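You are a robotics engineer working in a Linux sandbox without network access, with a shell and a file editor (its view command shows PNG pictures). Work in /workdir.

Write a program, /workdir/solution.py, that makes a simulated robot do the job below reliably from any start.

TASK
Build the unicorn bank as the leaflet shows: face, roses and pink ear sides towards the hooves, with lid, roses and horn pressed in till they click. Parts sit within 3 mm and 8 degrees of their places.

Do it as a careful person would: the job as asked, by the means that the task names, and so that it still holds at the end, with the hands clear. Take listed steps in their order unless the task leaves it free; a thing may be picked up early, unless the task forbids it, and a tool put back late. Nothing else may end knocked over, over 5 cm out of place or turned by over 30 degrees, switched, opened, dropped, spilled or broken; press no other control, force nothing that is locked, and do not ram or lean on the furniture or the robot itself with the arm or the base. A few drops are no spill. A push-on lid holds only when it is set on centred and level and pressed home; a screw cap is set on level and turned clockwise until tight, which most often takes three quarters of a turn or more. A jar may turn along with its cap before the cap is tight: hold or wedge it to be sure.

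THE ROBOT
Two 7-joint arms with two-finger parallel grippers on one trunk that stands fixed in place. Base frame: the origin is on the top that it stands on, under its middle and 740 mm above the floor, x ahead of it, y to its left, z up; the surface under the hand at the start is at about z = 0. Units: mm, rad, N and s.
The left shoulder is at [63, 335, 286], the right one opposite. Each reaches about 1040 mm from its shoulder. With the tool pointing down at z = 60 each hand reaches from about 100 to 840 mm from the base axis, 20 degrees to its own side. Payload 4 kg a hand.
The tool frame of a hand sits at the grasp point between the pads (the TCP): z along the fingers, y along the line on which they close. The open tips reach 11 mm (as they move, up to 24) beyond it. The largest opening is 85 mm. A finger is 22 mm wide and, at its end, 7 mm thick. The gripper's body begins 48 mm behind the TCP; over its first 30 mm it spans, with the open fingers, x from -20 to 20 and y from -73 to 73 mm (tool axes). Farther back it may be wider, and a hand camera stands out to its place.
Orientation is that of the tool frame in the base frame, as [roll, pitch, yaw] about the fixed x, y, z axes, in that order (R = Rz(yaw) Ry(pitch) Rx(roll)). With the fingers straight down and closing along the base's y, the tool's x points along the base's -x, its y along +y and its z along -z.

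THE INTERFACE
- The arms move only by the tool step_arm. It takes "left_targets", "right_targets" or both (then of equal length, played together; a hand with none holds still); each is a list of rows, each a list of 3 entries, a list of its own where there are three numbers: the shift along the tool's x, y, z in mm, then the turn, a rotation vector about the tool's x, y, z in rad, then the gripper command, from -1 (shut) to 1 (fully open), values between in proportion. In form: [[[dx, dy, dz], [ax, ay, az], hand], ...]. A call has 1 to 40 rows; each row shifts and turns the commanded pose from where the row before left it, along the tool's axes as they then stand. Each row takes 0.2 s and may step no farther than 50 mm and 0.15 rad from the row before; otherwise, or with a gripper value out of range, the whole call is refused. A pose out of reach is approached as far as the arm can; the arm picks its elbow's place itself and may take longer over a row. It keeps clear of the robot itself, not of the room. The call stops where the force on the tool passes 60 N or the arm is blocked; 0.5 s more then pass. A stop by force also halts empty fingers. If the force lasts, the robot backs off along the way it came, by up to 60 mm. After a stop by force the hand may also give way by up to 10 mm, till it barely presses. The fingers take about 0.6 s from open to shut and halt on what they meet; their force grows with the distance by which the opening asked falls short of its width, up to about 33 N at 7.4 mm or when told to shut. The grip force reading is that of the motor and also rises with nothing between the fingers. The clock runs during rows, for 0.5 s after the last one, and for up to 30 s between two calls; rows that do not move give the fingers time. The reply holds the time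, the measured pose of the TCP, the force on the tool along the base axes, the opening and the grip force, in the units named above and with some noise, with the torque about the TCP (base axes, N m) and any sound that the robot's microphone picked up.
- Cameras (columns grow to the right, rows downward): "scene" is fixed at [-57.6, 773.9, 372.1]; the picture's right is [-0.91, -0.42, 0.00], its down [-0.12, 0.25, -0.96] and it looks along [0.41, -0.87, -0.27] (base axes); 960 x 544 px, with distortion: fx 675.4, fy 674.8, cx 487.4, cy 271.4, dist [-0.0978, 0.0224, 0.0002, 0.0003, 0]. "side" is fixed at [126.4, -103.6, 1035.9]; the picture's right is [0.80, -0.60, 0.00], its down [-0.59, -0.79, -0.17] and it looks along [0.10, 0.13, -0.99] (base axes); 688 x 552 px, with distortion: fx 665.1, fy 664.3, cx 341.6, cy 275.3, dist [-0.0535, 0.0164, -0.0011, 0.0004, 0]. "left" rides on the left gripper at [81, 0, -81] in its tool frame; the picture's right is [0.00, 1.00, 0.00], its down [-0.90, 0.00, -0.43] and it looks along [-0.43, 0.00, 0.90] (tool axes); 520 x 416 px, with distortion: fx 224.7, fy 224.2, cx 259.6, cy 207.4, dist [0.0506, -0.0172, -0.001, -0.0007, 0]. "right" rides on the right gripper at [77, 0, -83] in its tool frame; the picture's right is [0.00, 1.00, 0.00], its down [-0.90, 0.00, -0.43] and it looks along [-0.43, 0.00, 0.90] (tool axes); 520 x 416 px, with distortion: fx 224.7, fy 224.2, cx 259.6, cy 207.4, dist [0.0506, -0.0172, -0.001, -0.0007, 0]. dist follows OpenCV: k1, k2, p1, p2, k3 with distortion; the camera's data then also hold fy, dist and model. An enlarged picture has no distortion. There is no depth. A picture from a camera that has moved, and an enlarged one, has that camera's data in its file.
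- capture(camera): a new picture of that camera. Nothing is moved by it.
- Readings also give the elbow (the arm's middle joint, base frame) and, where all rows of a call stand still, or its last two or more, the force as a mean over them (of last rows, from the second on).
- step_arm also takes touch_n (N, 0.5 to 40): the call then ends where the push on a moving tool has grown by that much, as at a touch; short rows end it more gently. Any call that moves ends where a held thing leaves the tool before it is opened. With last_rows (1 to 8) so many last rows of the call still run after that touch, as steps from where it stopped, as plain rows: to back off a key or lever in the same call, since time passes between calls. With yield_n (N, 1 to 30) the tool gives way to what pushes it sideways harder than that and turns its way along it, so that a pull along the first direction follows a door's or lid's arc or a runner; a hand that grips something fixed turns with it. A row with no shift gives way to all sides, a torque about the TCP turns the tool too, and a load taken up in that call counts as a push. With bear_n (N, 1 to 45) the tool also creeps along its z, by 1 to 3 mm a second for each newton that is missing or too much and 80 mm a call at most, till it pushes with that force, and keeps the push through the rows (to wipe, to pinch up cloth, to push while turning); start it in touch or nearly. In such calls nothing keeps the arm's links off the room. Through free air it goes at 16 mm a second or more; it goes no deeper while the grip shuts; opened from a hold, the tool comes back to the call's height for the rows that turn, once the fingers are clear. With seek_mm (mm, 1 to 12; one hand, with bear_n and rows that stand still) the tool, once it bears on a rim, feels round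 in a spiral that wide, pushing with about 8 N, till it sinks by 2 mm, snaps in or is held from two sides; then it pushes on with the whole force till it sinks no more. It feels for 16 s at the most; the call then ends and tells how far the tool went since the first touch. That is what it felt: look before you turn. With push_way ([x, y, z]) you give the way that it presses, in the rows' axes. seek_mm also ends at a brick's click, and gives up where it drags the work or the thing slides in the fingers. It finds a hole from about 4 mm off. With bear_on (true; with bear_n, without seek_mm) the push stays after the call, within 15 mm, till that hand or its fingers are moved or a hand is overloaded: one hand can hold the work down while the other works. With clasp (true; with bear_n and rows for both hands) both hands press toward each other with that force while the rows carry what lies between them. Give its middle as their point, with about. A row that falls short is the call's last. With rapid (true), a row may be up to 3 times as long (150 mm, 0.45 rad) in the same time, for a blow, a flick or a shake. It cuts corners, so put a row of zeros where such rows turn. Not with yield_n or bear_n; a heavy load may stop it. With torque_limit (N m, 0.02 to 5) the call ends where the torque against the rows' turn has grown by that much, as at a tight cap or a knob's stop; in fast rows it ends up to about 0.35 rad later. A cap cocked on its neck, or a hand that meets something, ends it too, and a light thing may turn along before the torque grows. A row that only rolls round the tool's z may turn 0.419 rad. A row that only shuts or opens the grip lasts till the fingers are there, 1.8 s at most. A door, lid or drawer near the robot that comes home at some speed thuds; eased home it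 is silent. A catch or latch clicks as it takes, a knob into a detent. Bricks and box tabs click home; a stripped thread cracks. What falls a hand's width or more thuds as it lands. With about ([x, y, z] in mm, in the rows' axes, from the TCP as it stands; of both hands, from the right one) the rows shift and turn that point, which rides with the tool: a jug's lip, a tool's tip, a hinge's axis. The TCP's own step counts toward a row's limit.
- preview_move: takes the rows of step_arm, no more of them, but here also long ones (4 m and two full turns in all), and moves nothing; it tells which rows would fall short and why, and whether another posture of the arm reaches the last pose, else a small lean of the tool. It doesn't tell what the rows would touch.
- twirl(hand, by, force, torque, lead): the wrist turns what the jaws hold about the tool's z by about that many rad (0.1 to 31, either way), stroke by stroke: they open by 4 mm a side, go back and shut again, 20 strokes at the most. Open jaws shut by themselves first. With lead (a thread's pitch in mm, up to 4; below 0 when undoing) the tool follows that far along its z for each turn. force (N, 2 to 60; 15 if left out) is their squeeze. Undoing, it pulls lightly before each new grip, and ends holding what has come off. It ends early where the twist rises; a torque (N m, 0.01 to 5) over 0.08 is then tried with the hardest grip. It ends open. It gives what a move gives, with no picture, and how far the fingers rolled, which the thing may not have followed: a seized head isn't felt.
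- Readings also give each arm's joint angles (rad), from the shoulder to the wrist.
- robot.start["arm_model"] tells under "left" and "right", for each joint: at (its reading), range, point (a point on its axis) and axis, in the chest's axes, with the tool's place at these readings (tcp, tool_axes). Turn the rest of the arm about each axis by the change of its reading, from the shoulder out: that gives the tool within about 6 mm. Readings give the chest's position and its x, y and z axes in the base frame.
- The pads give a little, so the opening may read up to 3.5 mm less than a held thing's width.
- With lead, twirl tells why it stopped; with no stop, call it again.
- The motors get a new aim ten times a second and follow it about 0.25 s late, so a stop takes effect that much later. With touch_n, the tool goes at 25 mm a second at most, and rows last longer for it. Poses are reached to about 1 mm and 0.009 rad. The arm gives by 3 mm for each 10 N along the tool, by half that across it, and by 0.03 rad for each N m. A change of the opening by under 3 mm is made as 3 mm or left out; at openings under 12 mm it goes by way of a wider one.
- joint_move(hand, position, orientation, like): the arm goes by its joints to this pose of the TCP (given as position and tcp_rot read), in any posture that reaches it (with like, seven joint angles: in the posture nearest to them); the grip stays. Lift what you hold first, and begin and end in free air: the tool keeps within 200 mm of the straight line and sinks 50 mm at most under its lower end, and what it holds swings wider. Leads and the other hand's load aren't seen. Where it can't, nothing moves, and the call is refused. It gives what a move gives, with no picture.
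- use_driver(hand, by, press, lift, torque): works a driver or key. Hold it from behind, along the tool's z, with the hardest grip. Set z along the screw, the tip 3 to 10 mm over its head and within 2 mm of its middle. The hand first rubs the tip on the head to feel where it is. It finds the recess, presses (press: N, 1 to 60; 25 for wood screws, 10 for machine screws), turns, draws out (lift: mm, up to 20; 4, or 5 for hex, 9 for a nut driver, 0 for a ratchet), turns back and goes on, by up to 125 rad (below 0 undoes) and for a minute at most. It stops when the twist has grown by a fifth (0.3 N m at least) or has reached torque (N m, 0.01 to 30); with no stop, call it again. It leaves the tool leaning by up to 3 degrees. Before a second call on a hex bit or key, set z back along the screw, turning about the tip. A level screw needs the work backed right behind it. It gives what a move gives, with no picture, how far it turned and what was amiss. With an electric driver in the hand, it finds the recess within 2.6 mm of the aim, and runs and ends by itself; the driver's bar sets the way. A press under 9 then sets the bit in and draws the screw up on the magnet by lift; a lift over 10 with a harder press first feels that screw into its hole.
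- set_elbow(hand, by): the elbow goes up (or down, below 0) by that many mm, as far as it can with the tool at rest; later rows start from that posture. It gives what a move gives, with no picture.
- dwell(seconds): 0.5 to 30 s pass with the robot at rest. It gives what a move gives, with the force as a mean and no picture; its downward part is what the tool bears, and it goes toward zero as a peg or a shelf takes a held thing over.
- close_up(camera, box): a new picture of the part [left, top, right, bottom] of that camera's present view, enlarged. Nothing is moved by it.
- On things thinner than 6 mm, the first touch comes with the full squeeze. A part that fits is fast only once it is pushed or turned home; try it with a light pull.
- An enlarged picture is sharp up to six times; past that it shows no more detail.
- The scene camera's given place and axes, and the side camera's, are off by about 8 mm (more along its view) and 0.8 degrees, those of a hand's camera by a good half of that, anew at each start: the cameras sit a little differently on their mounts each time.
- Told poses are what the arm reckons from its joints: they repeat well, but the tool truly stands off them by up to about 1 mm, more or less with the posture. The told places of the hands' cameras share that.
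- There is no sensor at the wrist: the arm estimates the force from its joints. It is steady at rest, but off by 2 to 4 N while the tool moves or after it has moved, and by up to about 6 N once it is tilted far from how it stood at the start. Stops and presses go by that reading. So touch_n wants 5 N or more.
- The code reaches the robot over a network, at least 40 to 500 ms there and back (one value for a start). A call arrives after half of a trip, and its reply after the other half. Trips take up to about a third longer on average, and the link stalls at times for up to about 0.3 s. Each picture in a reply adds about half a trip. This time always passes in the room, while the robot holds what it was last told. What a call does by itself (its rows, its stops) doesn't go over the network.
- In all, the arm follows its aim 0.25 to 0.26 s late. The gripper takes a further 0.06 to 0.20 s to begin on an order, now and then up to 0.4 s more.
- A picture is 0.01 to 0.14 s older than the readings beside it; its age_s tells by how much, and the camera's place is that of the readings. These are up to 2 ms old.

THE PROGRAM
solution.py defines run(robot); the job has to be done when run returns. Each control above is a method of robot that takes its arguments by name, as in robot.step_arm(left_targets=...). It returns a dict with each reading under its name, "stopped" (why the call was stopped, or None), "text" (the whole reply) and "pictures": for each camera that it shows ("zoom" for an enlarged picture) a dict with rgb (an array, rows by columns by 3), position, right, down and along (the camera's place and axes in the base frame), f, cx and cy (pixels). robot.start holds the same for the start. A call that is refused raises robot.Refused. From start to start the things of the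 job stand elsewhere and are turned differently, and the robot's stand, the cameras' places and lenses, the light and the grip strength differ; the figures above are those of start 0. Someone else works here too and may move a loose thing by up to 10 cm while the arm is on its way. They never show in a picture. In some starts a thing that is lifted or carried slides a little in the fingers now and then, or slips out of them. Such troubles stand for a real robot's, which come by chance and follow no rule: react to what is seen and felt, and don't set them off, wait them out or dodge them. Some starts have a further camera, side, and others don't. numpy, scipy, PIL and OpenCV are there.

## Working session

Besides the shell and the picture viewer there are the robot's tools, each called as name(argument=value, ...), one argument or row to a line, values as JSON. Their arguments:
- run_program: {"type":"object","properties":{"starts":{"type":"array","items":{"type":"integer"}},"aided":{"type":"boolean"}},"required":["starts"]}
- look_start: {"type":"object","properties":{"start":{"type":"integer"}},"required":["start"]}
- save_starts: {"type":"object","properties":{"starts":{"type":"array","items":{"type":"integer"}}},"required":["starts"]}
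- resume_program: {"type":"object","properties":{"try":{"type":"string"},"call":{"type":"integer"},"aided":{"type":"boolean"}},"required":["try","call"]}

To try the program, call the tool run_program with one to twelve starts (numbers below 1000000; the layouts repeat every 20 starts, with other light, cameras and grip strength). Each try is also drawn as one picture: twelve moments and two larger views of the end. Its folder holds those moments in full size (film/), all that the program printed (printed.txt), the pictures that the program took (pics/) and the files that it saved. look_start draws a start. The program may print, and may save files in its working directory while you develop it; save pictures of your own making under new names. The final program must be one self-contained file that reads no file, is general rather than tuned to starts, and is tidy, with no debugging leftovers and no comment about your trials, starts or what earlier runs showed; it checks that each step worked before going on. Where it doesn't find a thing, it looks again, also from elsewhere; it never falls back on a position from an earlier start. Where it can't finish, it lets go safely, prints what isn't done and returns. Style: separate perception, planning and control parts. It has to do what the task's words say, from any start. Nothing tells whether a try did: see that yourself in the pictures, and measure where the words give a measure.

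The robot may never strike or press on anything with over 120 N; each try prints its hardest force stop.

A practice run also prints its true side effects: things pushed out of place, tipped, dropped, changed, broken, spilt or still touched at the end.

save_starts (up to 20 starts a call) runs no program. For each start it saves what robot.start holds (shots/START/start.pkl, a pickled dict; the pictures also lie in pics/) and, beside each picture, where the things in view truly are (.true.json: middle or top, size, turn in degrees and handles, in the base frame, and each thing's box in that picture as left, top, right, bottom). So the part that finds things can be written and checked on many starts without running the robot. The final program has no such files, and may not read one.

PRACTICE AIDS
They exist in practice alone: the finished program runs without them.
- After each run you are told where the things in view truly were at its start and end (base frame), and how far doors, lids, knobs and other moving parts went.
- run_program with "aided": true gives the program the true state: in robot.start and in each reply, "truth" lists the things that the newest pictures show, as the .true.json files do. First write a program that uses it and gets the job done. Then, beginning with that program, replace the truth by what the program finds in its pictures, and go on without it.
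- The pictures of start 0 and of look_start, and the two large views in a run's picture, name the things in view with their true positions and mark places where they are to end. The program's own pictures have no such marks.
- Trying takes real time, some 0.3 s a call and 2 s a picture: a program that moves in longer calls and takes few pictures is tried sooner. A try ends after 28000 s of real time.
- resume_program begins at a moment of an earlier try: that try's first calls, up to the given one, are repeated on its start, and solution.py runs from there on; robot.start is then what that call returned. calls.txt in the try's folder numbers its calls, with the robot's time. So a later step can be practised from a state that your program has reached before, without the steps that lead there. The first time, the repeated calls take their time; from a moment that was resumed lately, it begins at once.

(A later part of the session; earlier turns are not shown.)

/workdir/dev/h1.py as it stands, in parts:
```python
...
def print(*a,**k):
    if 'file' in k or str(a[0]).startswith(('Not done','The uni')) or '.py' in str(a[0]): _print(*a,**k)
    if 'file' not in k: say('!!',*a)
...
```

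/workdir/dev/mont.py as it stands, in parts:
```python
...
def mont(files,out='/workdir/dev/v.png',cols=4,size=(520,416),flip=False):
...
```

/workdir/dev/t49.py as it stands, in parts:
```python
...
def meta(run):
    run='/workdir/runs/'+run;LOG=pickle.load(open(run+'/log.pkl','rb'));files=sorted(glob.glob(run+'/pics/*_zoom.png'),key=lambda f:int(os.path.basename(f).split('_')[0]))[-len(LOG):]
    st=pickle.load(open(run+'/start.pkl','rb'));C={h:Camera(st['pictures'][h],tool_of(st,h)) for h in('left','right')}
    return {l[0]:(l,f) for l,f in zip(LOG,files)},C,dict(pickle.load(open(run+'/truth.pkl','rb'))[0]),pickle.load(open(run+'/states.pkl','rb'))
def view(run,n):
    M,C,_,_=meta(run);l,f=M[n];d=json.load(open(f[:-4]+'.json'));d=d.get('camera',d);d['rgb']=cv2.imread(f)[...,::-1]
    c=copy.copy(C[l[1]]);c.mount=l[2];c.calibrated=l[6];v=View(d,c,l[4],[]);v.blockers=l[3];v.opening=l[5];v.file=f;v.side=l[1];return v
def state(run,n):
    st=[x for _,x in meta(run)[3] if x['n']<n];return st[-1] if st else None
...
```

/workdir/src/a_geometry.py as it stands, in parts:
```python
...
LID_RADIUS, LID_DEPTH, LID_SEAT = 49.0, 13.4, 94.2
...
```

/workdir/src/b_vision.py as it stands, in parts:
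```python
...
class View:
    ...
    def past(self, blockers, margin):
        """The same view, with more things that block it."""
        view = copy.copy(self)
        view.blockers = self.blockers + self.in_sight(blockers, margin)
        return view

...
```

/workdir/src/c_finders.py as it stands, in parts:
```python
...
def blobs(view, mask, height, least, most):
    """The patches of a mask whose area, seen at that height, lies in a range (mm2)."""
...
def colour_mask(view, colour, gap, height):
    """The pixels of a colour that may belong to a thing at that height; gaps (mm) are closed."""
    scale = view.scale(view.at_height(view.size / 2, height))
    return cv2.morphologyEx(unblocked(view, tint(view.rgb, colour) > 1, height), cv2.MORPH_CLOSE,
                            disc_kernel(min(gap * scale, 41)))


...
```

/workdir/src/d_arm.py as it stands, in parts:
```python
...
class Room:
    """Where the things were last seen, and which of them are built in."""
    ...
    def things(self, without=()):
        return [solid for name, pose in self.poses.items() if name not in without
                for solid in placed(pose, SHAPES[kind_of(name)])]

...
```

View /workdir/runs/044_start73/film.png

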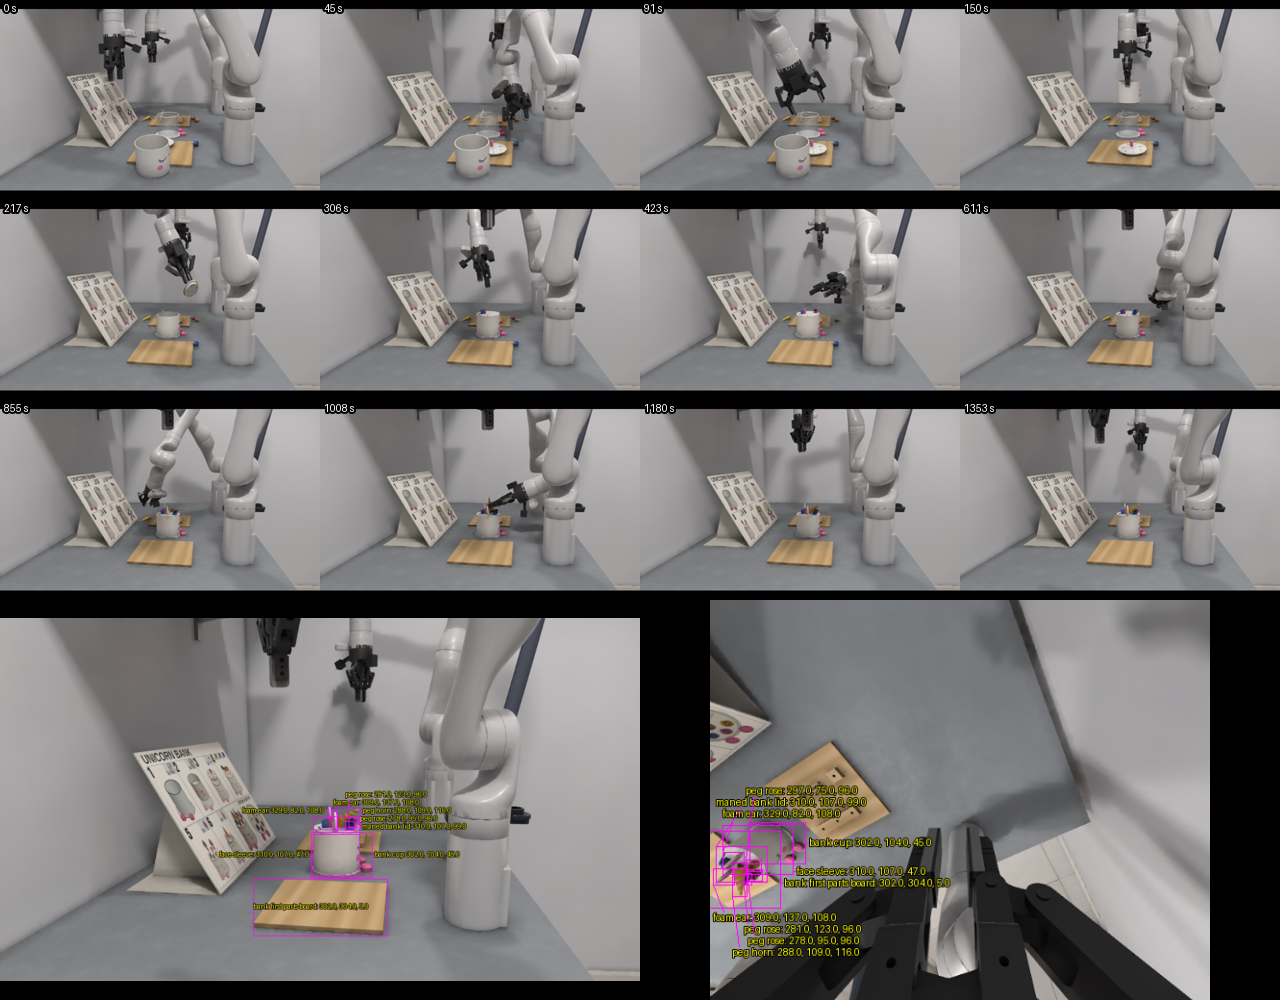

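```bash
cd /workdir; ls runs/044_start73/pics | head -20; cat dev/pv.py; cat dev/t49.py; sed -n 1,400p src/c_finders.py
```

```text
545_zoom.json
545_zoom.png
548_zoom.json
548_zoom.png
549_zoom.json
549_zoom.png
552_zoom.json
552_zoom.png
553_zoom.json
553_zoom.png
555_zoom.json
555_zoom.png
556_zoom.json
556_zoom.png
558_zoom.json
558_zoom.png
564_zoom.json
564_zoom.png
565_zoom.json
565_zoom.png
"""pv.py cols width run:call,call ..."""
from lib import *
cols,w=int(sys.argv[1]),int(sys.argv[2]);ims=[]
for a in sys.argv[3:]:
    r,ks=a.split(':');run='/workdir/runs/'+r
    LOG=pickle.load(open(run+'/log.pkl','rb'));F=dict(zip([l[0] for l in LOG],sorted(glob.glob(run+'/pics/*_zoom.png'),key=lambda f:int(os.path.basename(f).split('_')[0]))[-len(LOG):]))
    for k in ks.split(','):
        im=cv2.imread(F[int(k)]);cv2.putText(im,f'{r[-8:]}:{k}',(4,24),0,.8,(0,255,0),2);ims.append(im)
mont(ims,cols=cols,size=(w,int(w*.8)))
from lib import *
import time,functools
@functools.lru_cache(None)
def meta(run):
    run='/workdir/runs/'+run;LOG=pickle.load(open(run+'/log.pkl','rb'));files=sorted(glob.glob(run+'/pics/*_zoom.png'),key=lambda f:int(os.path.basename(f).split('_')[0]))[-len(LOG):]
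    st=pickle.load(open(run+'/start.pkl','rb'));C={h:Camera(st['pictures'][h],tool_of(st,h)) for h in('left','right')}
    return {l[0]:(l,f) for l,f in zip(LOG,files)},C,dict(pickle.load(open(run+'/truth.pkl','rb'))[0]),pickle.load(open(run+'/states.pkl','rb'))
def view(run,n):
    M,C,_,_=meta(run);l,f=M[n];d=json.load(open(f[:-4]+'.json'));d=d.get('camera',d);d['rgb']=cv2.imread(f)[...,::-1]
    c=copy.copy(C[l[1]]);c.mount=l[2];c.calibrated=l[6];v=View(d,c,l[4],[]);v.blockers=l[3];v.opening=l[5];v.file=f;v.side=l[1];return v
def state(run,n):
    st=[x for _,x in meta(run)[3] if x['n']<n];return st[-1] if st else None
def dataset(runs):
    out=[]
    for run in runs:
        M,C,T,S=meta(run)
        for n in M:
            st=state(run,n)
            if st is None or 'lid' not in st['built'] or any(h[4] for h in st['hands']): continue
            v=view(run,n);ears=[t for t in T.get(n,[]) if 'foam ear' in t['name'] and t['centre'][2]<33]
            near=[t for t in ears if v.holds(v.project(np.array(t['centre'],float)),0)]
            ears=[t for t in ears if v.holds(v.project(np.array(t['centre'],float)),22*v.scale(np.array(t['centre']))) and v.sees(np.array([t['centre']],float))[0]]
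            out.append((run,n,v.focal,ears,near,v.scale(v.at_height(v.size/2,10))))
    return out
def masked(v,st,margin=2):
    room=Room();room.poses=st['poses'];room.built=st['built']
    keep=[k for k in EAR_SLOTS if k in room.poses and not(k in room.built or abs(room.poses[k][2,3]-21)<2.5 and is_upright(room.poses[k]))]
    return v.past(map(boxes_of,room.things(['board','rack',*keep])),margin)
RUNS=[f'{r}_start{s}' for r in('034','035') for s in(41,42,43,44)]+[f'036_start{s}' for s in(41,42,43,44,46,50,51,53)]
if __name__=='__main__':
    D=dataset(RUNS);P={};pickle.dump(D,open('ears.pkl','wb'))
    for run,n,f,ears,near,sc in D:
        for t in ears:
            P.setdefault((run,tuple(np.round(np.array(t['centre'])/6).astype(int))),[]).append((n,f,t['centre'],t['tilt']))
    for k,l in P.items(): print(k[0],l[0][2],l[0][3],'survey',sum(x[1]<500 for x in l),'zoom',sum(x[1]>=500 for x in l))
    print(len(D),sorted(set(round(d[2],-2) for d in D)))
# ======================================================================================
# Perception: the parts' outlines, and finding each part
# ======================================================================================

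Blob = namedtuple("Blob", "pixel place area mask")


def blobs(view, mask, height, least, most):
    """The patches of a mask whose area, seen at that height, lies in a range (mm2)."""
    count, labels, stats, centres = cv2.connectedComponentsWithStats(mask.astype(np.uint8))
    found = []
    for index in range(1, count):
        place = view.at_height(centres[index], height)
        ray = view.rays(centres[index])
        area = stats[index, cv2.CC_STAT_AREA] / view.scale(place) ** 2 / norm(ray)
        if least <= area <= most:
            found.append(Blob(centres[index], place, area, labels == index))
    return found


def disc_kernel(diameter):
    size = max(3, int(diameter) | 1)
    return cv2.getStructuringElement(cv2.MORPH_ELLIPSE, (size, size))


def unblocked(view, mask, height):
    """The part of a mask through which the view reaches down to that height."""
    mask = mask.astype(np.uint8)
    mask[rows, columns] = view.sees(view.at_height(np.c_[columns, rows], height))
    return mask


def colour_mask(view, colour, gap, height):
    """The pixels of a colour that may belong to a thing at that height; gaps (mm) are closed."""
    scale = view.scale(view.at_height(view.size / 2, height))
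    return cv2.morphologyEx(unblocked(view, tint(view.rgb, colour) > 1, height), cv2.MORPH_CLOSE,
                            disc_kernel(min(gap * scale, 41)))


# ---- cup -----------------------------------------------------------------------------

HOOF_SOLIDS = [solid_of([(0, HOOF_RADIUS), (HOOF_HEIGHT, HOOF_RADIUS)]) + hoof for hoof in HOOVES]
FOOT_SOLID = solid_of([(0, CUP_FOOT), (FOOT_HEIGHT, CUP_FOOT)], 96)


def foot_outline(view, pose):
    foot = silhouette(view, pose, FOOT_SOLID, "light", 3)
    foot = only(foot, ~np.any([covered(view, pose, foot.points, hoof, 2) for hoof in HOOF_SOLIDS],
                              axis=0))
    return [foot] + [silhouette(view, pose, hoof, "pink", 2) for hoof in HOOF_SOLIDS]


def cup_outline(view, pose):
    rim = solid_of([(CUP_HEIGHT - 2, CUP_OUTER), (CUP_HEIGHT, CUP_OUTER)], 96)
    return foot_outline(view, pose) + [silhouette(view, pose, rim, "any", 3)]


def sleeved_outline(view, pose):
    """The cup with the sleeve on it: what shows of its foot, and the sleeve's rim."""
    wall = SLEEVE_SOLID + SLEEVE_SEAT * Z
    rim = circle(SLEEVE_OUTER, SLEEVE_SEAT * Z, 120)
    return [only(part, ~covered(view, pose, part.points, wall, 2))
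            for part in foot_outline(view, pose)] + [contour(view, pose, rim, "any", 3)]


def hoof_pairs(view):
    """Cup poses that would explain two pink patches as its hooves."""
    patches = blobs(view, colour_mask(view, "pink", 3, 0), HOOF_HEIGHT / 2, 200, 900)
    for a, b in itertools.permutations(patches, 2):
        if abs(norm(b.place - a.place) - norm(HOOVES[1] - HOOVES[0])) < 7:
            along = b.place - a.place
            pose = level_frame((a.place + b.place) * [0.5, 0.5, 0], np.arctan2(along[1], along[0]))
            yield pose @ frame(place=-HOOVES.mean(0))


def find_cup(view, model):
    loose = STANDING if view.camera.calibrated else STANDING + [0, 0, 5, 0.01, 0.01, 0]
    return best_fit(fit_outline(model, guess, [view], (6, 4, 2, 1, 1), loose)
                    for guess in hoof_pairs(view))


# ---- sleeve --------------------------------------------------------------------------

SLEEVE_SOLID = solid_of([(-SLEEVE_HEIGHT, SLEEVE_OUTER), (0, SLEEVE_OUTER)], 120)
CLEAR_LEAD = 0.6


def rim_outline(view, pose):
    return [contour(view, pose, circle(SLEEVE_OUTER, count=120), "light", 3),
            contour(view, pose, circle(SLEEVE_INNER, count=120), "light", 3, inward=True)]


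def sleeve_outline(view, pose):
    wall = silhouette(view, pose, SLEEVE_SOLID, "any", 4)
    return rim_outline(view, pose) + [only(wall, wall.points[:, 2] < -1)]


def find_sleeve(view, cup):
    """Look for the sleeve's bright rim as a ring in the plane where it stands."""
    height, step = SLEEVE_HEIGHT + 6, 1.5
    corners = view.at_height(grid((0, view.size[0]), (0, view.size[1])), height)[:, :2]
    low = np.maximum(corners.min(0), view.eye[:2] - 450)
    high = np.minimum(corners.max(0), view.eye[:2] + 450)
    xs, ys = np.meshgrid(*(np.arange(a, b, step) for a, b in zip(low, high)))
    plane = np.dstack([xs, ys, np.full_like(xs, height)])
    pixels = view.project(plane)
    white = view.sample(pixels, view.rgb.min(2))
    ridge = cv2.morphologyEx(white, cv2.MORPH_TOPHAT, disc_kernel(7 / step)) / (white + 20)
    ridge = np.minimum(ridge, 0.12) * view.holds(pixels)
    span = np.arange(-38, 39) * step
    radius = np.hypot(*np.meshgrid(span, span)) - (SLEEVE_OUTER + SLEEVE_INNER) / 2
    ring = np.exp(-(radius / 2.5) ** 2) - 0.3 * np.exp(-(radius / 8) ** 2)
    votes = cv2.filter2D(ridge.astype(np.float32), -1, ring, borderType=cv2.BORDER_CONSTANT)
    if cup is not None:
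        votes[norm(plane[..., :2] - cup[:2, 3]) < 60] = 0
    fits = []
    for _ in range(3):
        place = plane.reshape(-1, 3)[votes.argmax()]
        votes[norm(plane - place) < 15] = 0
        freedom = np.array([10, 10, 3, 0.05, 0.05, 1e-3])
        fits.append(fit_outline(rim_outline, frame(place=place), [view],
                                (6, 5, 4, 3, 2, 1, 1), freedom))
    return best_fit(fits)


def find_face(views, pose, within=np.pi):
    """Turn the sleeve's pose, by so much at most, till -y runs between the pink cheeks.

    Returns it with the lead that it has over other turns, or with None if no cheek shows.
    """
    angles = np.arange(360) * DEG
    around = np.c_[np.sin(angles), -np.cos(angles), np.zeros(360)]
    wall = around * SLEEVE_OUTER - Z * (CHEEK_DEPTH + np.linspace(-2.5, 2.5, 5))[:, None, None]
    wall, outward = apply(pose, wall), around @ pose[:3, :3].T
    pink, weight = np.zeros(360), np.zeros(360)
    for view in views:
        facing = np.sum(unit(view.eye - wall[2]) * outward, 1)
        facing = facing * (facing > 0.1) * view.sees(wall[2])
        pink += facing * (tint(view.sample(view.project(wall)), "pink") > 0.8).mean(0)
        weight += facing
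    evidence = np.where(weight > 0, 2 * pink / np.maximum(weight, 1e-9) - 1, 0)
    cheek = np.exp(-(wrap(angles[:, None] - angles) / (7 * DEG)) ** 2)
    cheek = cheek @ evidence / cheek[0].sum()
    offset = int(round(CHEEK_ANGLE / DEG))
    pair = np.array([np.roll(cheek, offset), np.roll(cheek, -offset)])
    scores = (pair + 2 * np.maximum(pair, 0)).sum(0) - 9 * (np.abs(wrap(angles)) > within)
    best = scores.argmax()
    lead = scores[best] - scores[np.abs(wrap(angles - angles[best])) > 6 * DEG].max()
    return pose @ level_frame((0, 0, 0), angles[best]), lead if pair[:, best].max() > 0.2 else None


# ---- lid -----------------------------------------------------------------------------

MANE_BOX = MANE_FOOT + MANE_SIZE * [(-0.5, -0.5, 0), (0.5, 0.5, 1)] + [[-1], [1]]


def part_box(name):
    """A box round a part that stands in the lid, in the lid's frame."""
    half, height = ((13, 3), 42) if name in EAR_SLOTS else \
        ((11, 11), 18 if name in ROSE_HOLES else 60)
    return SEATS[name] + [(-half[0], -half[1], -1), (*half, height)]


def lid_model(filled=()):
    """The outline of the lid when the named parts already stand in it."""
    loops = [circle(HOLE_RADIUS, SEATS[name], 24) for name in (*ROSE_HOLES, *HORN_HOLE)]
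    loops += [rectangle(SEATS[name], *SLOT_SIZE) for name in EAR_SLOTS]
    loops.append(rectangle(COIN_SLOT, *COIN_SLOT_SIZE))
    boxes = [MANE_BOX] + [part_box(name) for name in filled]

    def outline(view, pose):
        parts = [contour(view, pose, loop, "dark") for loop in loops]
        parts.append(contour(view, pose, circle(LID_RADIUS, count=96), "light", 3))
        return [only(part, ~hidden(view.eye, apply(pose, part.points), pose, boxes))
                for part in parts]
    return outline


def find_lid(view, plane):
    """Look for the pattern of the lid's holes, on about the x-y plane of the given pose."""
    white = view.rgb.min(2)
    scale = view.scale(view.on_plane(view.size / 2, plane[:3, 3], plane[:3, 2]))
    face = cv2.morphologyEx(view.grey, cv2.MORPH_CLOSE, disc_kernel(9 * scale))
    plain = cv2.morphologyEx(white, cv2.MORPH_CLOSE, disc_kernel(9 * scale)) > 0.75 * face
    count, _, stats, centres = cv2.connectedComponentsWithStats(
        ((view.grey < 0.68 * face) & plain).astype(np.uint8))
    areas = stats[1:, cv2.CC_STAT_AREA] / scale ** 2
    pixels = centres[1:][(areas > 7) & (areas < 90)][:150]
    if len(pixels) < 5:
        return best_fit([])
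    spots = apply(inverse(plane), view.on_plane(pixels, plane[:3, 3], plane[:3, 2])) @ [1, 1j, 0]
    seats = np.array(list(SEATS.values()))
    pattern, guesses = seats @ [1, 1j, 0], []
    for i, j in itertools.combinations(range(len(pattern)), 2):
        ratio = (spots[None] - spots[:, None]) / (pattern[j] - pattern[i])
        a, b = np.nonzero(np.abs(np.abs(ratio) - 1) < 0.14)
        expected = spots[a, None] + ratio[a, b, None] * (pattern - pattern[i])
        gaps = np.abs(expected[..., None] - spots)
        costs = np.minimum(gaps.min(2), 3.5).sum(1)
        guesses += [(costs[k], ratio[a[k], b[k]], expected[k], gaps[k]) for k in costs.argsort()[:2]]
    fits, tried = [], []
    for _, ratio, expected, gaps in sorted(guesses, key=lambda guess: guess[0]):
        matched = gaps.min(1) < 3.5
        if matched.sum() < 5 or any(np.abs(expected - old).max() < 8 for old in tried):
            continue
        tried.append(expected)
        origin = expected[0] - ratio * pattern[0]
        guess = plane @ level_frame((origin.real, origin.imag, 0), np.angle(ratio))
        seen = pixels[gaps.argmin(1)[matched]]
        change = least_squares(lambda x: np.r_[
            (view.project(apply(nudged(guess, x), seats[matched])) - seen).ravel(), x[3:5] * 4],
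            np.zeros(6), x_scale=FREE).x
        fits.append(fit_outline(lid_model(), nudged(guess, change), [view], (2, 1.5, 1, 0.6)))
        if len(fits) == 4 or fits[-1].support > 0.7:
            break
    return best_fit(fits)


def calibrate(camera, sightings, height):
    """Correct a camera's mount so that (view, lid's pose in it) pairs agree.

    The lid's height may be known.  Returns its pose, or None where the pairs do not agree.
    """
    scatter = np.array([0.3, 0.3, 0.35, 0.002, 0.002, 0.001])

    def misfit(x):
        correction, lid = nudged(np.eye(4), x[:6]), nudged(sightings[0][1], x[6:])
        errors = [difference(lid, view.pose @ correction @ inverse(view.pose) @ seen) / scatter
                  for view, seen in sightings]
        return np.concatenate(errors + [x[:6] / [4, 4, 5, 0.008, 0.008, 0.008],
                                        [(lid[2, 3] - height) / 0.4 if height else 0]])

    solution = least_squares(misfit, np.zeros(12), x_scale=np.r_[FREE, FREE]).x
    if np.abs(misfit(solution)).max() > 4:
        return None
    camera.mount, camera.calibrated = camera.mount @ nudged(np.eye(4), solution[:6]), True
    return nudged(sightings[0][1], solution[6:])


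# ---- roses and horn ------------------------------------------------------------------

def peg_outlines(view, pose, colour, body, rims, cover):
    """The outline of a coloured, turned body on a wooden peg; cover hides a part of it."""
    eye, peg_solid = apply(inverse(pose), view.eye), solid_of(PEG, 24)
    peg = silhouette(view, pose, peg_solid, "wood", 0.7)
    peg = only(peg, peg.points[:, 2] < -0.7)
    outer = silhouette(view, pose, body, colour, 0.7)
    if eye[2] < 0:
        outer = only(outer, ~covered(view, pose, outer.points, peg_solid, 0.7))
    else:
        peg = only(peg, ~covered(view, pose, peg.points, body, 0.7))
    if cover is not None:
        outer = only(outer, ~covered(view, pose, outer.points, cover, 1.0))
        peg = peg if eye[2] < 0 else only(peg, ~covered(view, pose, peg.points, cover, 1.0))
    outlines, rise = [outer, peg], unit(eye)[2]
    for (height, radius), (least, most) in rims:
        if least < rise < most:
            rim = contour(view, pose, circle(radius, Z * height, 48), "any", 1.2)
            outlines.append(only(rim, rim.points[:, :2] @ unit(eye[:2]) > 0.35 * radius))
    return outlines


DISC_SOLID, PETAL_SOLID, HORN_SOLID = (solid_of(profile, 48)
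                                       for profile in (ROSE_DISC, ROSE_PETALS, HORN_BODY))


def peg_model(name):
    if name == "horn":
        return lambda view, pose: peg_outlines(view, pose, "yellow", HORN_SOLID,
                                               [(HORN_BODY[0], (-0.95, -0.1))], None)
    rims = [(ROSE_DISC[0], (-0.95, -0.1)), (ROSE_DISC[1], (-0.3, 0.45))]
    return lambda view, pose: peg_outlines(view, pose, name, DISC_SOLID, rims, PETAL_SOLID)


def overlap(view, pose, solids, mask):
    """How well a mask agrees with the picture of some convex solids (1 at best)."""
    drawn = np.zeros(mask.shape, np.uint8)
    for solid in solids:
        hull = cv2.convexHull(view.project(apply(pose, solid)).astype(np.float32))
        cv2.fillConvexPoly(drawn, np.rint(hull).astype(np.int32), 1)
    return (mask & (drawn > 0)).sum() / max((mask | (drawn > 0)).sum(), 1)


def long_axis(view, blob):
    """The blob's length, and its direction from its broad end to its narrow one."""
    points = view.at_height(np.argwhere(blob.mask)[:, ::-1], blob.place[2])
    points -= points.mean(0)
    way = np.linalg.eigh(points.T @ points)[1][:, -1]
    along = points @ way
    return np.ptp(along), way * np.sign(np.mean(along ** 3))


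def peg_colour(name):
    return ("yellow", 6) if name in ("yellow", "horn") else (name, 1.5)


def peg_blobs(view, name, floor):
    """The patches that have the colour and size of that rose or of the horn, on some floor."""
    mask = colour_mask(view, *peg_colour(name), floor + 4)
    found = blobs(view, mask, floor + 14, *((350, 1600) if name == "horn" else (150, 620)))
    return [blob for blob in found if (long_axis(view, blob)[0] > 38) == (name == "horn")]


def fit_peg_part(view, name, blob):
    """The pose of the rose or horn that best explains a patch of its colour."""
    if name == "horn":
        way = long_axis(view, blob)[1]
        axes = [turn(Z * yaw) @ way + Z * rise for yaw in (-0.1, 0, 0.1) for rise in (-0.2, 0.15)]
        solids, middle = [HORN_SOLID], 21.0
    else:
        axes = [heading(yaw * DEG) + Z * rise for rise, step in ((0.05, 15), (1, 30))
                for yaw in range(0, 360, step)] + [Z, -Z]
        solids, middle = [DISC_SOLID, PETAL_SOLID], 7.5
    model, freedom = peg_model(name), np.array([4, 4, 4, 0.1, 0.1, 0.1])
    fits = [Fit(axis_frame(blob.place - middle * unit(axis), axis), 0) for axis in axes]
    for reaches, kept in (((2.5, 1.8, 1.2), 6), ((2, 1.2, 0.8, 0.6), 1)):
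        fits = [fit_outline(model, fit.pose, [view], reaches, freedom) for fit in fits]
        fits.sort(key=lambda fit: -fit.support * overlap(view, fit.pose, solids, blob.mask) ** 2)
        fits = fits[:kept]
    return fits[0]


def colour_share(view, name, pose):
    """How much of a rose or the horn at that pose shows in its colour."""
    points = apply(pose, solid_of([(3, 6), (8, 6), (13, 4)] if name != "horn" else
                                  [(16, 6), (26, 4), (36, 2), (46, 1)], 12))
    colours = view.sample(view.project(points)[None])[0][view.sees(points)]
    return np.sum(tint(colours, peg_colour(name)[0]) > 0.8) / max(len(colours), 12)


# ---- ears ----------------------------------------------------------------------------

EAR_SOLID = np.vstack([mirrored(EAR_OUTLINE, side * EAR_THICKNESS / 2) for side in (-1, 1)])
TAB_SOLID = grid(np.array([-0.5, 0.5]) * EAR_TAB[0], np.array([-0.5, 0.5]) * EAR_THICKNESS,
                 (-EAR_TAB[1], 0))


EAR_FACE = [(EAR_TAB[0] / 2, -EAR_TAB[1]), (EAR_TAB[0] / 2, 0), *EAR_OUTLINE]


def ear_model(lowest):
    """The outline of an ear that is hidden below that height of its own.

    Of a whole one only the near face counts, since its edges may be as dark as the table.
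    """
    def outline(view, pose):
        facing = unit(apply(inverse(pose), view.eye))[1]
        if lowest < 0 and abs(facing) > 0.3:
            face = mirrored(EAR_FACE, np.sign(facing) * EAR_THICKNESS / 2)
            parts = [contour(view, pose, face, "any")]
        else:
            parts = [silhouette(view, pose, solid, "any") for solid in (EAR_SOLID, TAB_SOLID)]
            parts = [only(part, ~covered(view, pose, part.points, other, 0.7))
                     for part, other in zip(parts, (TAB_SOLID, EAR_SOLID))]
        if facing < -0.15:
            parts.append(contour(view, pose, mirrored(EAR_PINK, -EAR_THICKNESS / 2), "pink"))
        return [only(part, part.points[:, 2] > lowest) for part in parts]
    return outline


def ear_front(pose):
    """The direction from which an ear is best seen: its pink side, unless that faces down."""
    return unit(pose[:3, 1] * (1 if pose[2, 1] > 0.3 else -1) + Z)


def pink_agrees(view, pose):
    """Whether an ear at that pose is pink just if its pink side faces the camera."""
    facing = unit(apply(inverse(pose), view.eye))[1]
    points = apply(pose, grid((-5, 0, 5), (-EAR_THICKNESS / 2,), (8, 12, 16, 20)))
    pink = np.mean(tint(view.sample(view.project(points)[None]), "pink") > 0.8)
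    return pink < 0.15 if facing > 0 else pink > 0.5 or facing > -0.2


def find_standing_ear(view, guess, freedom=FREE):
    """Look for an ear near a guess at which its pink side shows."""
    middle = apply(guess, (0, -EAR_THICKNESS / 2, 16.5))
    mask = colour_mask(view, "pink", 1, middle[2])
    rays = [view.rays(blob.pixel) for blob in blobs(view, mask, middle[2], 60, 600)]
    normal = guess[:3, 1]
    shifts = [view.eye + ray * ((middle - view.eye) @ normal) / (ray @ normal) - middle
              for ray in rays]
    fits = [fit_outline(ear_model(1), shifted(guess, shift), [view], (2.5, 1.5, 1, 0.6), freedom,
                        guess) for shift in shifts + [np.zeros(3)] if norm(shift) < 12]
    return best_fit(fit for fit in fits if pink_agrees(view, fit.pose))


def ear_blobs(view):
    """The patches of white, with or without pink in them, that may be an ear; likeliest first."""
    scale = view.scale(view.at_height(view.size / 2, 0))
    pink = colour_mask(view, "pink", 1, 12)
    white = np.where(tint(view.rgb, "wood") > 1.2, 0.8, 1).astype(np.float32) * view.rgb.min(2)
    ground = cv2.morphologyEx(white, cv2.MORPH_OPEN, np.ones((int(36 * scale) | 1,) * 2))
    ground = np.maximum(ground, cv2.medianBlur(white.clip(0, 255).astype(np.uint8),
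                                               min(int(70 * scale) | 1, 255)))
    found = []
    for contrast in (1.5, 1.3, 1.15):
        mask = unblocked(view, (white > contrast * ground) | (pink > 0), 12)
        mask = cv2.morphologyEx(mask, cv2.MORPH_CLOSE, disc_kernel(2.5 * scale))
        for blob in blobs(view, mask, 12, 110, 1300):
```

```bash
cd /workdir/dev; cat > t68.py <<'E'
from t49 import *
run='044_start73'
M,C,T,S=meta(run);print(list(M))
v=view(run,504);st=state(run,504)
room=Room();room.poses=st['poses'];room.built=st['built']
unseen=['horn','board','rack']
pv=v.past(map(boxes_of,room.things(unseen)),3)
m=colour_mask(pv,'yellow',6,LID_SEAT+4);m0=colour_mask(v,'yellow',6,LID_SEAT+4)
print([(b.area,b.place) for b in blobs(pv,m,LID_SEAT+14,10,5000)],[(b.area,b.place) for b in blobs(v,m0,LID_SEAT+14,10,5000)])
mont([v.rgb[...,::-1].copy(),np.dstack([m*255]*3),np.dstack([m0*255]*3)],cols=3,size=(520,416))
E
python3 t68.py; cat lib.py; sed -n 400,620p ../src/c_finders.py
```

```text
[494, 495, 498, 499, 501, 502, 504, 509, 510, 514, 515, 517, 518, 522, 523, 526, 527, 530, 531, 534, 535, 537, 538, 540, 545, 546, 550, 551, 553, 554, 558, 559, 562, 563]
[(np.float64(395.1412423956809), array([302.33 , 106.669, 108.2  ])), (np.float64(92.04862316547276), array([264.538, 115.293, 108.2  ]))] [(np.float64(762.4014511760982), array([290.896, 109.1  , 108.2  ])), (np.float64(306.1296431039218), array([297.41 ,  75.616, 108.2  ]))]
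import glob,sys,pickle,json,os
_ns=globals()
for _f in sorted(glob.glob('/workdir/src/[a-y]_*.py')): exec(compile(open(_f).read(),_f,'exec'),_ns)
sys.path.insert(0,'/workdir/dev')
from mont import mont
def tool_of(r,h): return frame(Rotation.from_euler('xyz',r[h+'_tcp_rot']).as_matrix(),r[h+'_position'])
def cams(s):
    d=pickle.load(open(f'/workdir/shots/{s}/start.pkl','rb'))
    return {h:Camera(d['pictures'][h],tool_of(d,h)) for h in('left','right')}
def truth(s):
    T={}
    for f in glob.glob(f'/workdir/shots/{s%20}/pics/*.true.json'):
        for t in json.load(open(f))['things']: T[(t['name'],tuple(t['centre']))]=t
    return list(T.values())
def true(s,name): return [t for t in truth(s) if name in t['name'] and 'board' not in t['name'].replace(name,'')]
def draw(view,items,k=1):
    im=np.clip(view.rgb[...,::-1],0,255).astype(np.uint8).copy()
    if k!=1: im=cv2.resize(im,None,fx=k,fy=k,interpolation=cv2.INTER_CUBIC)
    for model,pose in items:
        for o in model(view,pose):
            P=apply(pose,o.points);u=(view.project(P)+.5)*k-.5
            for (a,b),s in zip(u,view.sees(P)):
                if 0<=a<im.shape[1]-1 and 0<=b<im.shape[0]-1: im[int(round(b)),int(round(a))]=(0,255,0) if s else (0,0,255)
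    return im
def pp(T): return f'{T[:3,3].round(2)} yaw {np.degrees(yaw_of(T)):.1f} tilt {np.degrees(angle_between(T[:3,2],Z)):.1f}'
np.set_printoptions(precision=3,suppress=True,linewidth=170)
SURVEYS={int(f.split('start')[1].split('/')[0]):f for f in sorted(glob.glob('/workdir/runs/0[01][09]_start*/survey.pkl'))}
def told_tool(p,c): return frame(np.column_stack([p[k] for k in('right','down','along')]),p['position'])@inverse(c.mount)
def survey(s):
    C=cams(s);L=pickle.load(open(SURVEYS[s],'rb'))
    return [(l[0],l[1],View(l[2],C[l[1]],told_tool(l[2],C[l[1]]),[(t,finger_boxes(o)) for t,o in l[3]]),l[4] if len(l)>4 else None) for l in L]
def tpose(t): return level_frame(t['centre'],t['yaw']*DEG)
def run_views(run):
    """views of a run by call number"""
    s=int(run.split('start')[1].split('/')[0]);LOG=pickle.load(open(run+'/log.pkl','rb'));files=sorted(glob.glob(run+'/pics/*_zoom.png'),key=lambda f:int(os.path.basename(f).split('_')[0]))[-len(LOG):];out={}
    def pic(f):
        d=json.load(open(f[:-4]+'.json'));d=d.get('camera',d);d['rgb']=cv2.imread(f)[...,::-1];return d
    import copy
    st=pickle.load(open(run+'/start.pkl' if os.path.exists(run+'/start.pkl') else f'/workdir/shots/{s}/start.pkl','rb'))
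    C={h:Camera(st['pictures'][h],tool_of(st,h)) for h in('left','right')}
    for l,f in zip(LOG,files):
        c=copy.copy(C[l[1]]);p=pic(f)
        if len(l)==6:   # old logs: correction to the told camera pose
            u,_,vt=np.linalg.svd(np.column_stack([p[k] for k in("right","down","along")]));c.mount=inverse(l[4])@frame(u@vt,p['position'])@l[2];c.calibrated=not np.allclose(l[2],np.eye(4))
        else: c.mount=l[2];c.calibrated=l[6]
        v=View(p,c,l[4],[]);v.blockers=l[3];v.opening=l[5];v.file=f;v.side=l[1];out[l[0]]=v
    return out
        for blob in blobs(view, mask, 12, 110, 1300):
            place = blob.place
            if (22 < long_axis(view, blob)[0] < 62 and 60 < place[0] < 620 and abs(place[1]) < 600
                    and all(norm(place - other.place) > 4 for other in found)):
                found.append(blob)
    return found


def ear_likeness(view, pose):
    """How much of the outline of an ear at that pose has white within it and darker without."""
    parts = [part for part in ear_model(-np.inf)(view, pose) if part.kind != "pink"]
    points = apply(pose, np.vstack([part.points for part in parts]))
    across = 1.3 * view.scale(pose[:3, 3]) * np.vstack([part.normals for part in parts])
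    within, without = view.sample(view.project(points) + [-across, across])
    return np.mean(view.sees(points) & (tint(within, "wood") < 1.3)
                   & (within.min(1) > 1.12 * without.min(1)))


def best_ear(views, guesses, rate):
    """Fit an ear from many guesses, and the better ones more finely.

    Each fit counts for rate(fit), and for much less where it is pink on the wrong side.
    """
    fits = [Fit(guess, 0.0) for guess in guesses]
    for reaches, kept in (((4, 3, 2), 6), ((2.5, 1.8, 1.2, 0.8, 0.6), 1)):
        fits = [fit_outline(ear_model(-np.inf), fit.pose, views, reaches,
                            np.array([5, 5, 5, 0.15, 0.15, 0.15])) for fit in fits]
        fits = [Fit(fit.pose, rate(fit) * 0.4 ** sum(not pink_agrees(view, fit.pose)
                                                     for view in views)) for fit in fits]
        fits = sorted(fits, key=lambda fit: -fit.support)[:kept]
    return best_fit(fits)


def find_fallen_ear(view):
    """Look from above for an ear that lies on a face, stands on an edge or its tab, or leans."""
    guesses = []
    for blob in ear_blobs(view)[:4]:
        way = long_axis(view, blob)[1]
        for pitch, roll in grid((-90, 90, 0), range(0, 360, 45)) * DEG:
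            middle = level_frame(view.at_height(blob.pixel, 12 if pitch else 26),
                                 np.arctan2(way[1], way[0]))
            guesses.append(middle @ frame(turn(Y * pitch)) @ level_frame(-14 * Z, roll))
    return best_ear([view], guesses, lambda fit: np.sqrt(fit.support) * ear_likeness(view, fit.pose))


def laid_flat(view, pose, floor):
    """The pose at which an ear would look about the same if it lay flat on a floor."""
    middle = view.at_height(view.project(middle_of("ear", pose)), floor + EAR_THICKNESS / 2)
    rotation = turn(swing(pose[:3, 1], Z * np.sign(pose[2, 1]))) @ pose[:3, :3]
    return frame(rotation, middle) @ frame(place=-14 * Z)


def ear_ratings(view, poses):
    """For many poses of an ear: how much the picture changes across its outline, and is pink."""
    face = contour(view, poses[0], mirrored(EAR_FACE, 0), "any", 3).points
    pixels, within = (view.project(carried(poses, as_spheres(points))[..., :3])
                      for points in (face, mirrored(EAR_PINK, 0) * [0.7, 1, 1]))
    along = unit(np.roll(pixels, -1, 1) - np.roll(pixels, 1, 1))
    across = 2.5 * view.scale(poses[0, :3, 3]) * along[..., ::-1] * [1, -1]
    steps = norm(view.sample(pixels + across) - view.sample(pixels - across))
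    return np.tanh(steps / 40).mean(1) + 0.5 * (tint(view.sample(within), "pink") > 0.8).mean(1)


def refit_fallen_ear(views, guess):
    """Settle what a first view leaves open, given a second one.

    That is how far off the ear is and how it leans or, if it was seen edge on, which way round
    it stands.
    """
    middle, foot = guess @ frame(place=14 * Z), frame(place=-14 * Z)
    way = unit(views[0].eye - middle[:3, 3])
    if abs(way @ guess[:3, 1]) > 0.4:
        guesses = [laid_flat(views[0], guess, floor) for floor in (0, BOARD_TOP, RACK_TOP - 2)]
        guesses += [shifted(middle, way * depth) @ frame(turn(X * lean * DEG)) @ foot
                    for lean, depth in grid((0, -12, 12), (0, -3, 3, -7, 7))]
    else:
        shifts = grid(range(-9, 36, 3), range(-9, 10, 3)) @ [way, np.cross(way, guess[:3, 1])]
        poses = np.array([[shifted(middle, shift) for shift in shifts] @ frame(turn(Y * spin)) @ foot
                          for spin in np.arange(0, 360, 12) * DEG])
        ratings = np.array([ear_ratings(views[1], some) for some in poses])
        guesses = [poses[spin, ratings[spin].argmax()] @ level_frame((0, 0, 0), flip)
                   for spin in ratings.max(1).argsort()[-12:] for flip in (0, np.pi)]
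    return best_ear(views, guesses,
                    lambda fit: fit.support * (apply(fit.pose, EAR_SOLID)[:, 2].min() > -4))


# ---- parts in the fingers, and in their places -----------------------------------------

def model_of(name, whole):
    """A part's outline; an ear's tab is left out unless it is to be whole."""
    if name in EAR_SLOTS:
        return ear_model(-np.inf if whole else 1)
    return sleeve_outline if name == "sleeve" else lid_model() if name == "lid" else peg_model(name)


def fit_held(view, name, guess, opening):
    """Fit a part that may have slid in the fingers, and that they may press out of shape.

    A small part does not show how far off it is, since its width gives way, and an ear, which
    faces the camera, does not show how it leans.
    """
    model, closing = model_of(name, True), view.tool[:3, 1]
    squeeze = {"lid": opening / MANE_SIZE[0], "rose": 0.96, "horn": 0.98,
               "ear": 0.9}.get(kind_of(name))
    outward = np.cross(guess[:3, 2], closing) if is_turned(name) else guess[:3, 3] - view.eye
    across = unit(np.cross(closing, outward))
    pads = frame(np.column_stack([across, closing, np.cross(across, closing)]),
                 apply(view.tool, 15 * Z))
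    if name in SEATS:
        pads[:3, 3] = apply(guess, apply(inverse(guess), pads[:3, 3]) * Z * is_turned(name))
    lean = 0.03 if name in EAR_SLOTS else 1
    freedom = FREE * [1, 1, 0.004 if name in SEATS else 1, lean, lean, 1]
    fit = Fit(guess, 0.0)
    for slide, tilt in grid((0, -3, 3, -6, 6), (0, -0.2 * lean, 0.2 * lean)):
        if fit.support < 0.75:
            start = shifted(pads @ frame(turn(Y * tilt)) @ inverse(pads) @ guess, slide * across)
            fit = best_fit([fit, fit_outline(model, start, [view], (3, 2, 1.5, 1, 0.6, 0.6),
                                             freedom, pads, squeeze)])
    pose = spun_like(fit.pose, guess) if is_turned(name) or name == "sleeve" else fit.pose
    if name == "sleeve":
        faced, lead = find_face([view], pose, 25 * DEG)
        if lead and lead > CLEAR_LEAD:
            pose = faced
    return Fit(pose, fit.support)


def seen_in_seat(view, name, seat):
    """The pose at which a part shows in its seat, or None if it doesn't sit there."""
    if is_turned(name):
        return seat if colour_share(view, name, seat) > 0.7 else None
    if name == "sleeve":
        fit = fit_outline(rim_outline, seat, [view], (3, 2, 1, 0.6), LEVEL)
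    elif name == "lid":
        fit = find_lid(view, seat)
    else:
        fit = find_standing_ear(view, seat, IN_SLOT)
    error = difference(seat, fit.pose)
    sits = fit.support > 0.4 and norm(error[:3]) < 2.8 and norm(error[3:]) < 7 * DEG
    return fit.pose if sits else None


# ---- boards and leaflet --------------------------------------------------------------

MAP_STEP = 3.0
MAP = np.dstack([*np.meshgrid(np.arange(-150, 850, MAP_STEP), np.arange(-600, 750, MAP_STEP),
                              indexing="ij"), np.zeros((334, 450))])


def map_of(view, height):
    """A view's colours on a map of the table at that height, and where it has any."""
    points = MAP + Z * height
    return view.sample(view.project(points)), view.sees(points)


def best_box(evidence, size, yaws):
    """The level pose of the box that holds the most evidence on the map, and its mean."""
    best = (-np.inf, None)
    for yaw in yaws:
        warp = cv2.getRotationMatrix2D(np.array(evidence.shape[::-1]) / 2, -yaw / DEG, 1)
        turned = cv2.warpAffine(evidence.astype(np.float32), warp, evidence.shape[::-1])
        means = cv2.blur(turned, tuple(int(side / MAP_STEP) | 1 for side in size[::-1]),
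                         borderType=cv2.BORDER_CONSTANT)
        _, mean, _, spot = cv2.minMaxLoc(means)
        column, row = cv2.invertAffineTransform(warp) @ [*spot, 1]
        if mean > best[0]:
            best = mean, level_frame(MAP[0, 0] + MAP_STEP * np.array([row, column, 0]), yaw)
    return best[::-1]


def board_outline(view, pose):
    solid = np.vstack([rectangle(Z * height, BOARD_SIZE, BOARD_SIZE) for height in (0, BOARD_TOP)])
    return [silhouette(view, pose, solid, "wood", 5)]


def hole_contrast(views, board):
    """How dark the places are where this board would have its rack holes."""
    contrasts = []
    for view in views:
        near = apply(board, RACK_HOLES[:, None] + grid(range(-8, 9, 2), range(-8, 9, 2), (0,)))
        grey = view.sample(view.project(near), view.grey)
        seen = view.sees(near).all(1) & (np.median(tint(view.sample(view.project(near)), "wood"),
                                                   axis=1) > 1)
        contrasts.append(seen * (1 - grey.min(1) / np.median(grey, axis=1)))
    return np.median(np.max(contrasts, axis=0))


def find_boards(views):
    """The poses of the plain board and of the one with the racks, by name."""
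    wood, bare = np.zeros((2, *MAP.shape[:2]), bool)
    for view in views:
        colours, seen = map_of(view, BOARD_TOP)
        wood |= seen & (tint(colours, "wood") > 1.2)
        bare |= seen & (np.ptp(colours, axis=2) < 0.2 * colours.max(2))
    evidence, boards = np.where(wood, 1.0, -0.4 * bare), []
    for _ in range(2):
        guess, mean = best_box(evidence, (BOARD_SIZE, BOARD_SIZE), np.arange(-45, 45, 3) * DEG)
        if mean > 0.25:
            boards.append(fit_outline(board_outline, guess, views, (12, 8, 5, 3), STANDING).pose)
            evidence[np.abs(apply(inverse(guess), MAP)).max(2) < BOARD_SIZE / 2 + 10] = -1
    turned = [(board @ level_frame((0, 0, 0), quarter * np.pi / 2), index)
              for index, board in enumerate(boards) for quarter in range(4)]
    contrasts = [hole_contrast(views, board) for board, _ in turned]
    if max(contrasts, default=0) < 0.2:
        return {}
    rack, index = turned[np.argmax(contrasts)]
    return {"rack": rack, **{"board": board for board in boards[:index] + boards[index + 1:]}}


def find_leaflet(views):
    """The pose of the leaflet's lower edge: a long step from the table to white, or None."""
    edge = np.zeros(MAP.shape[:2], bool)
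    for view in views:
        colours, seen = map_of(view, 0)
        near, far = np.roll(colours, 2, 0), np.roll(colours, -1, 0)
        edge |= (np.roll(seen, 2, 0) & np.roll(seen, -1, 0) & (far.min(2) > 1.15 * near.max(2))
                 & (near.min(2) > 30) & (MAP[..., 0] < 660))
    pose, mean = best_box(edge, (6, LEAFLET_WIDTH), np.arange(-30, 30.5) * DEG)
    return pose @ level_frame((0, 0, 0), -np.pi / 2) if mean > 0.4 else None
```

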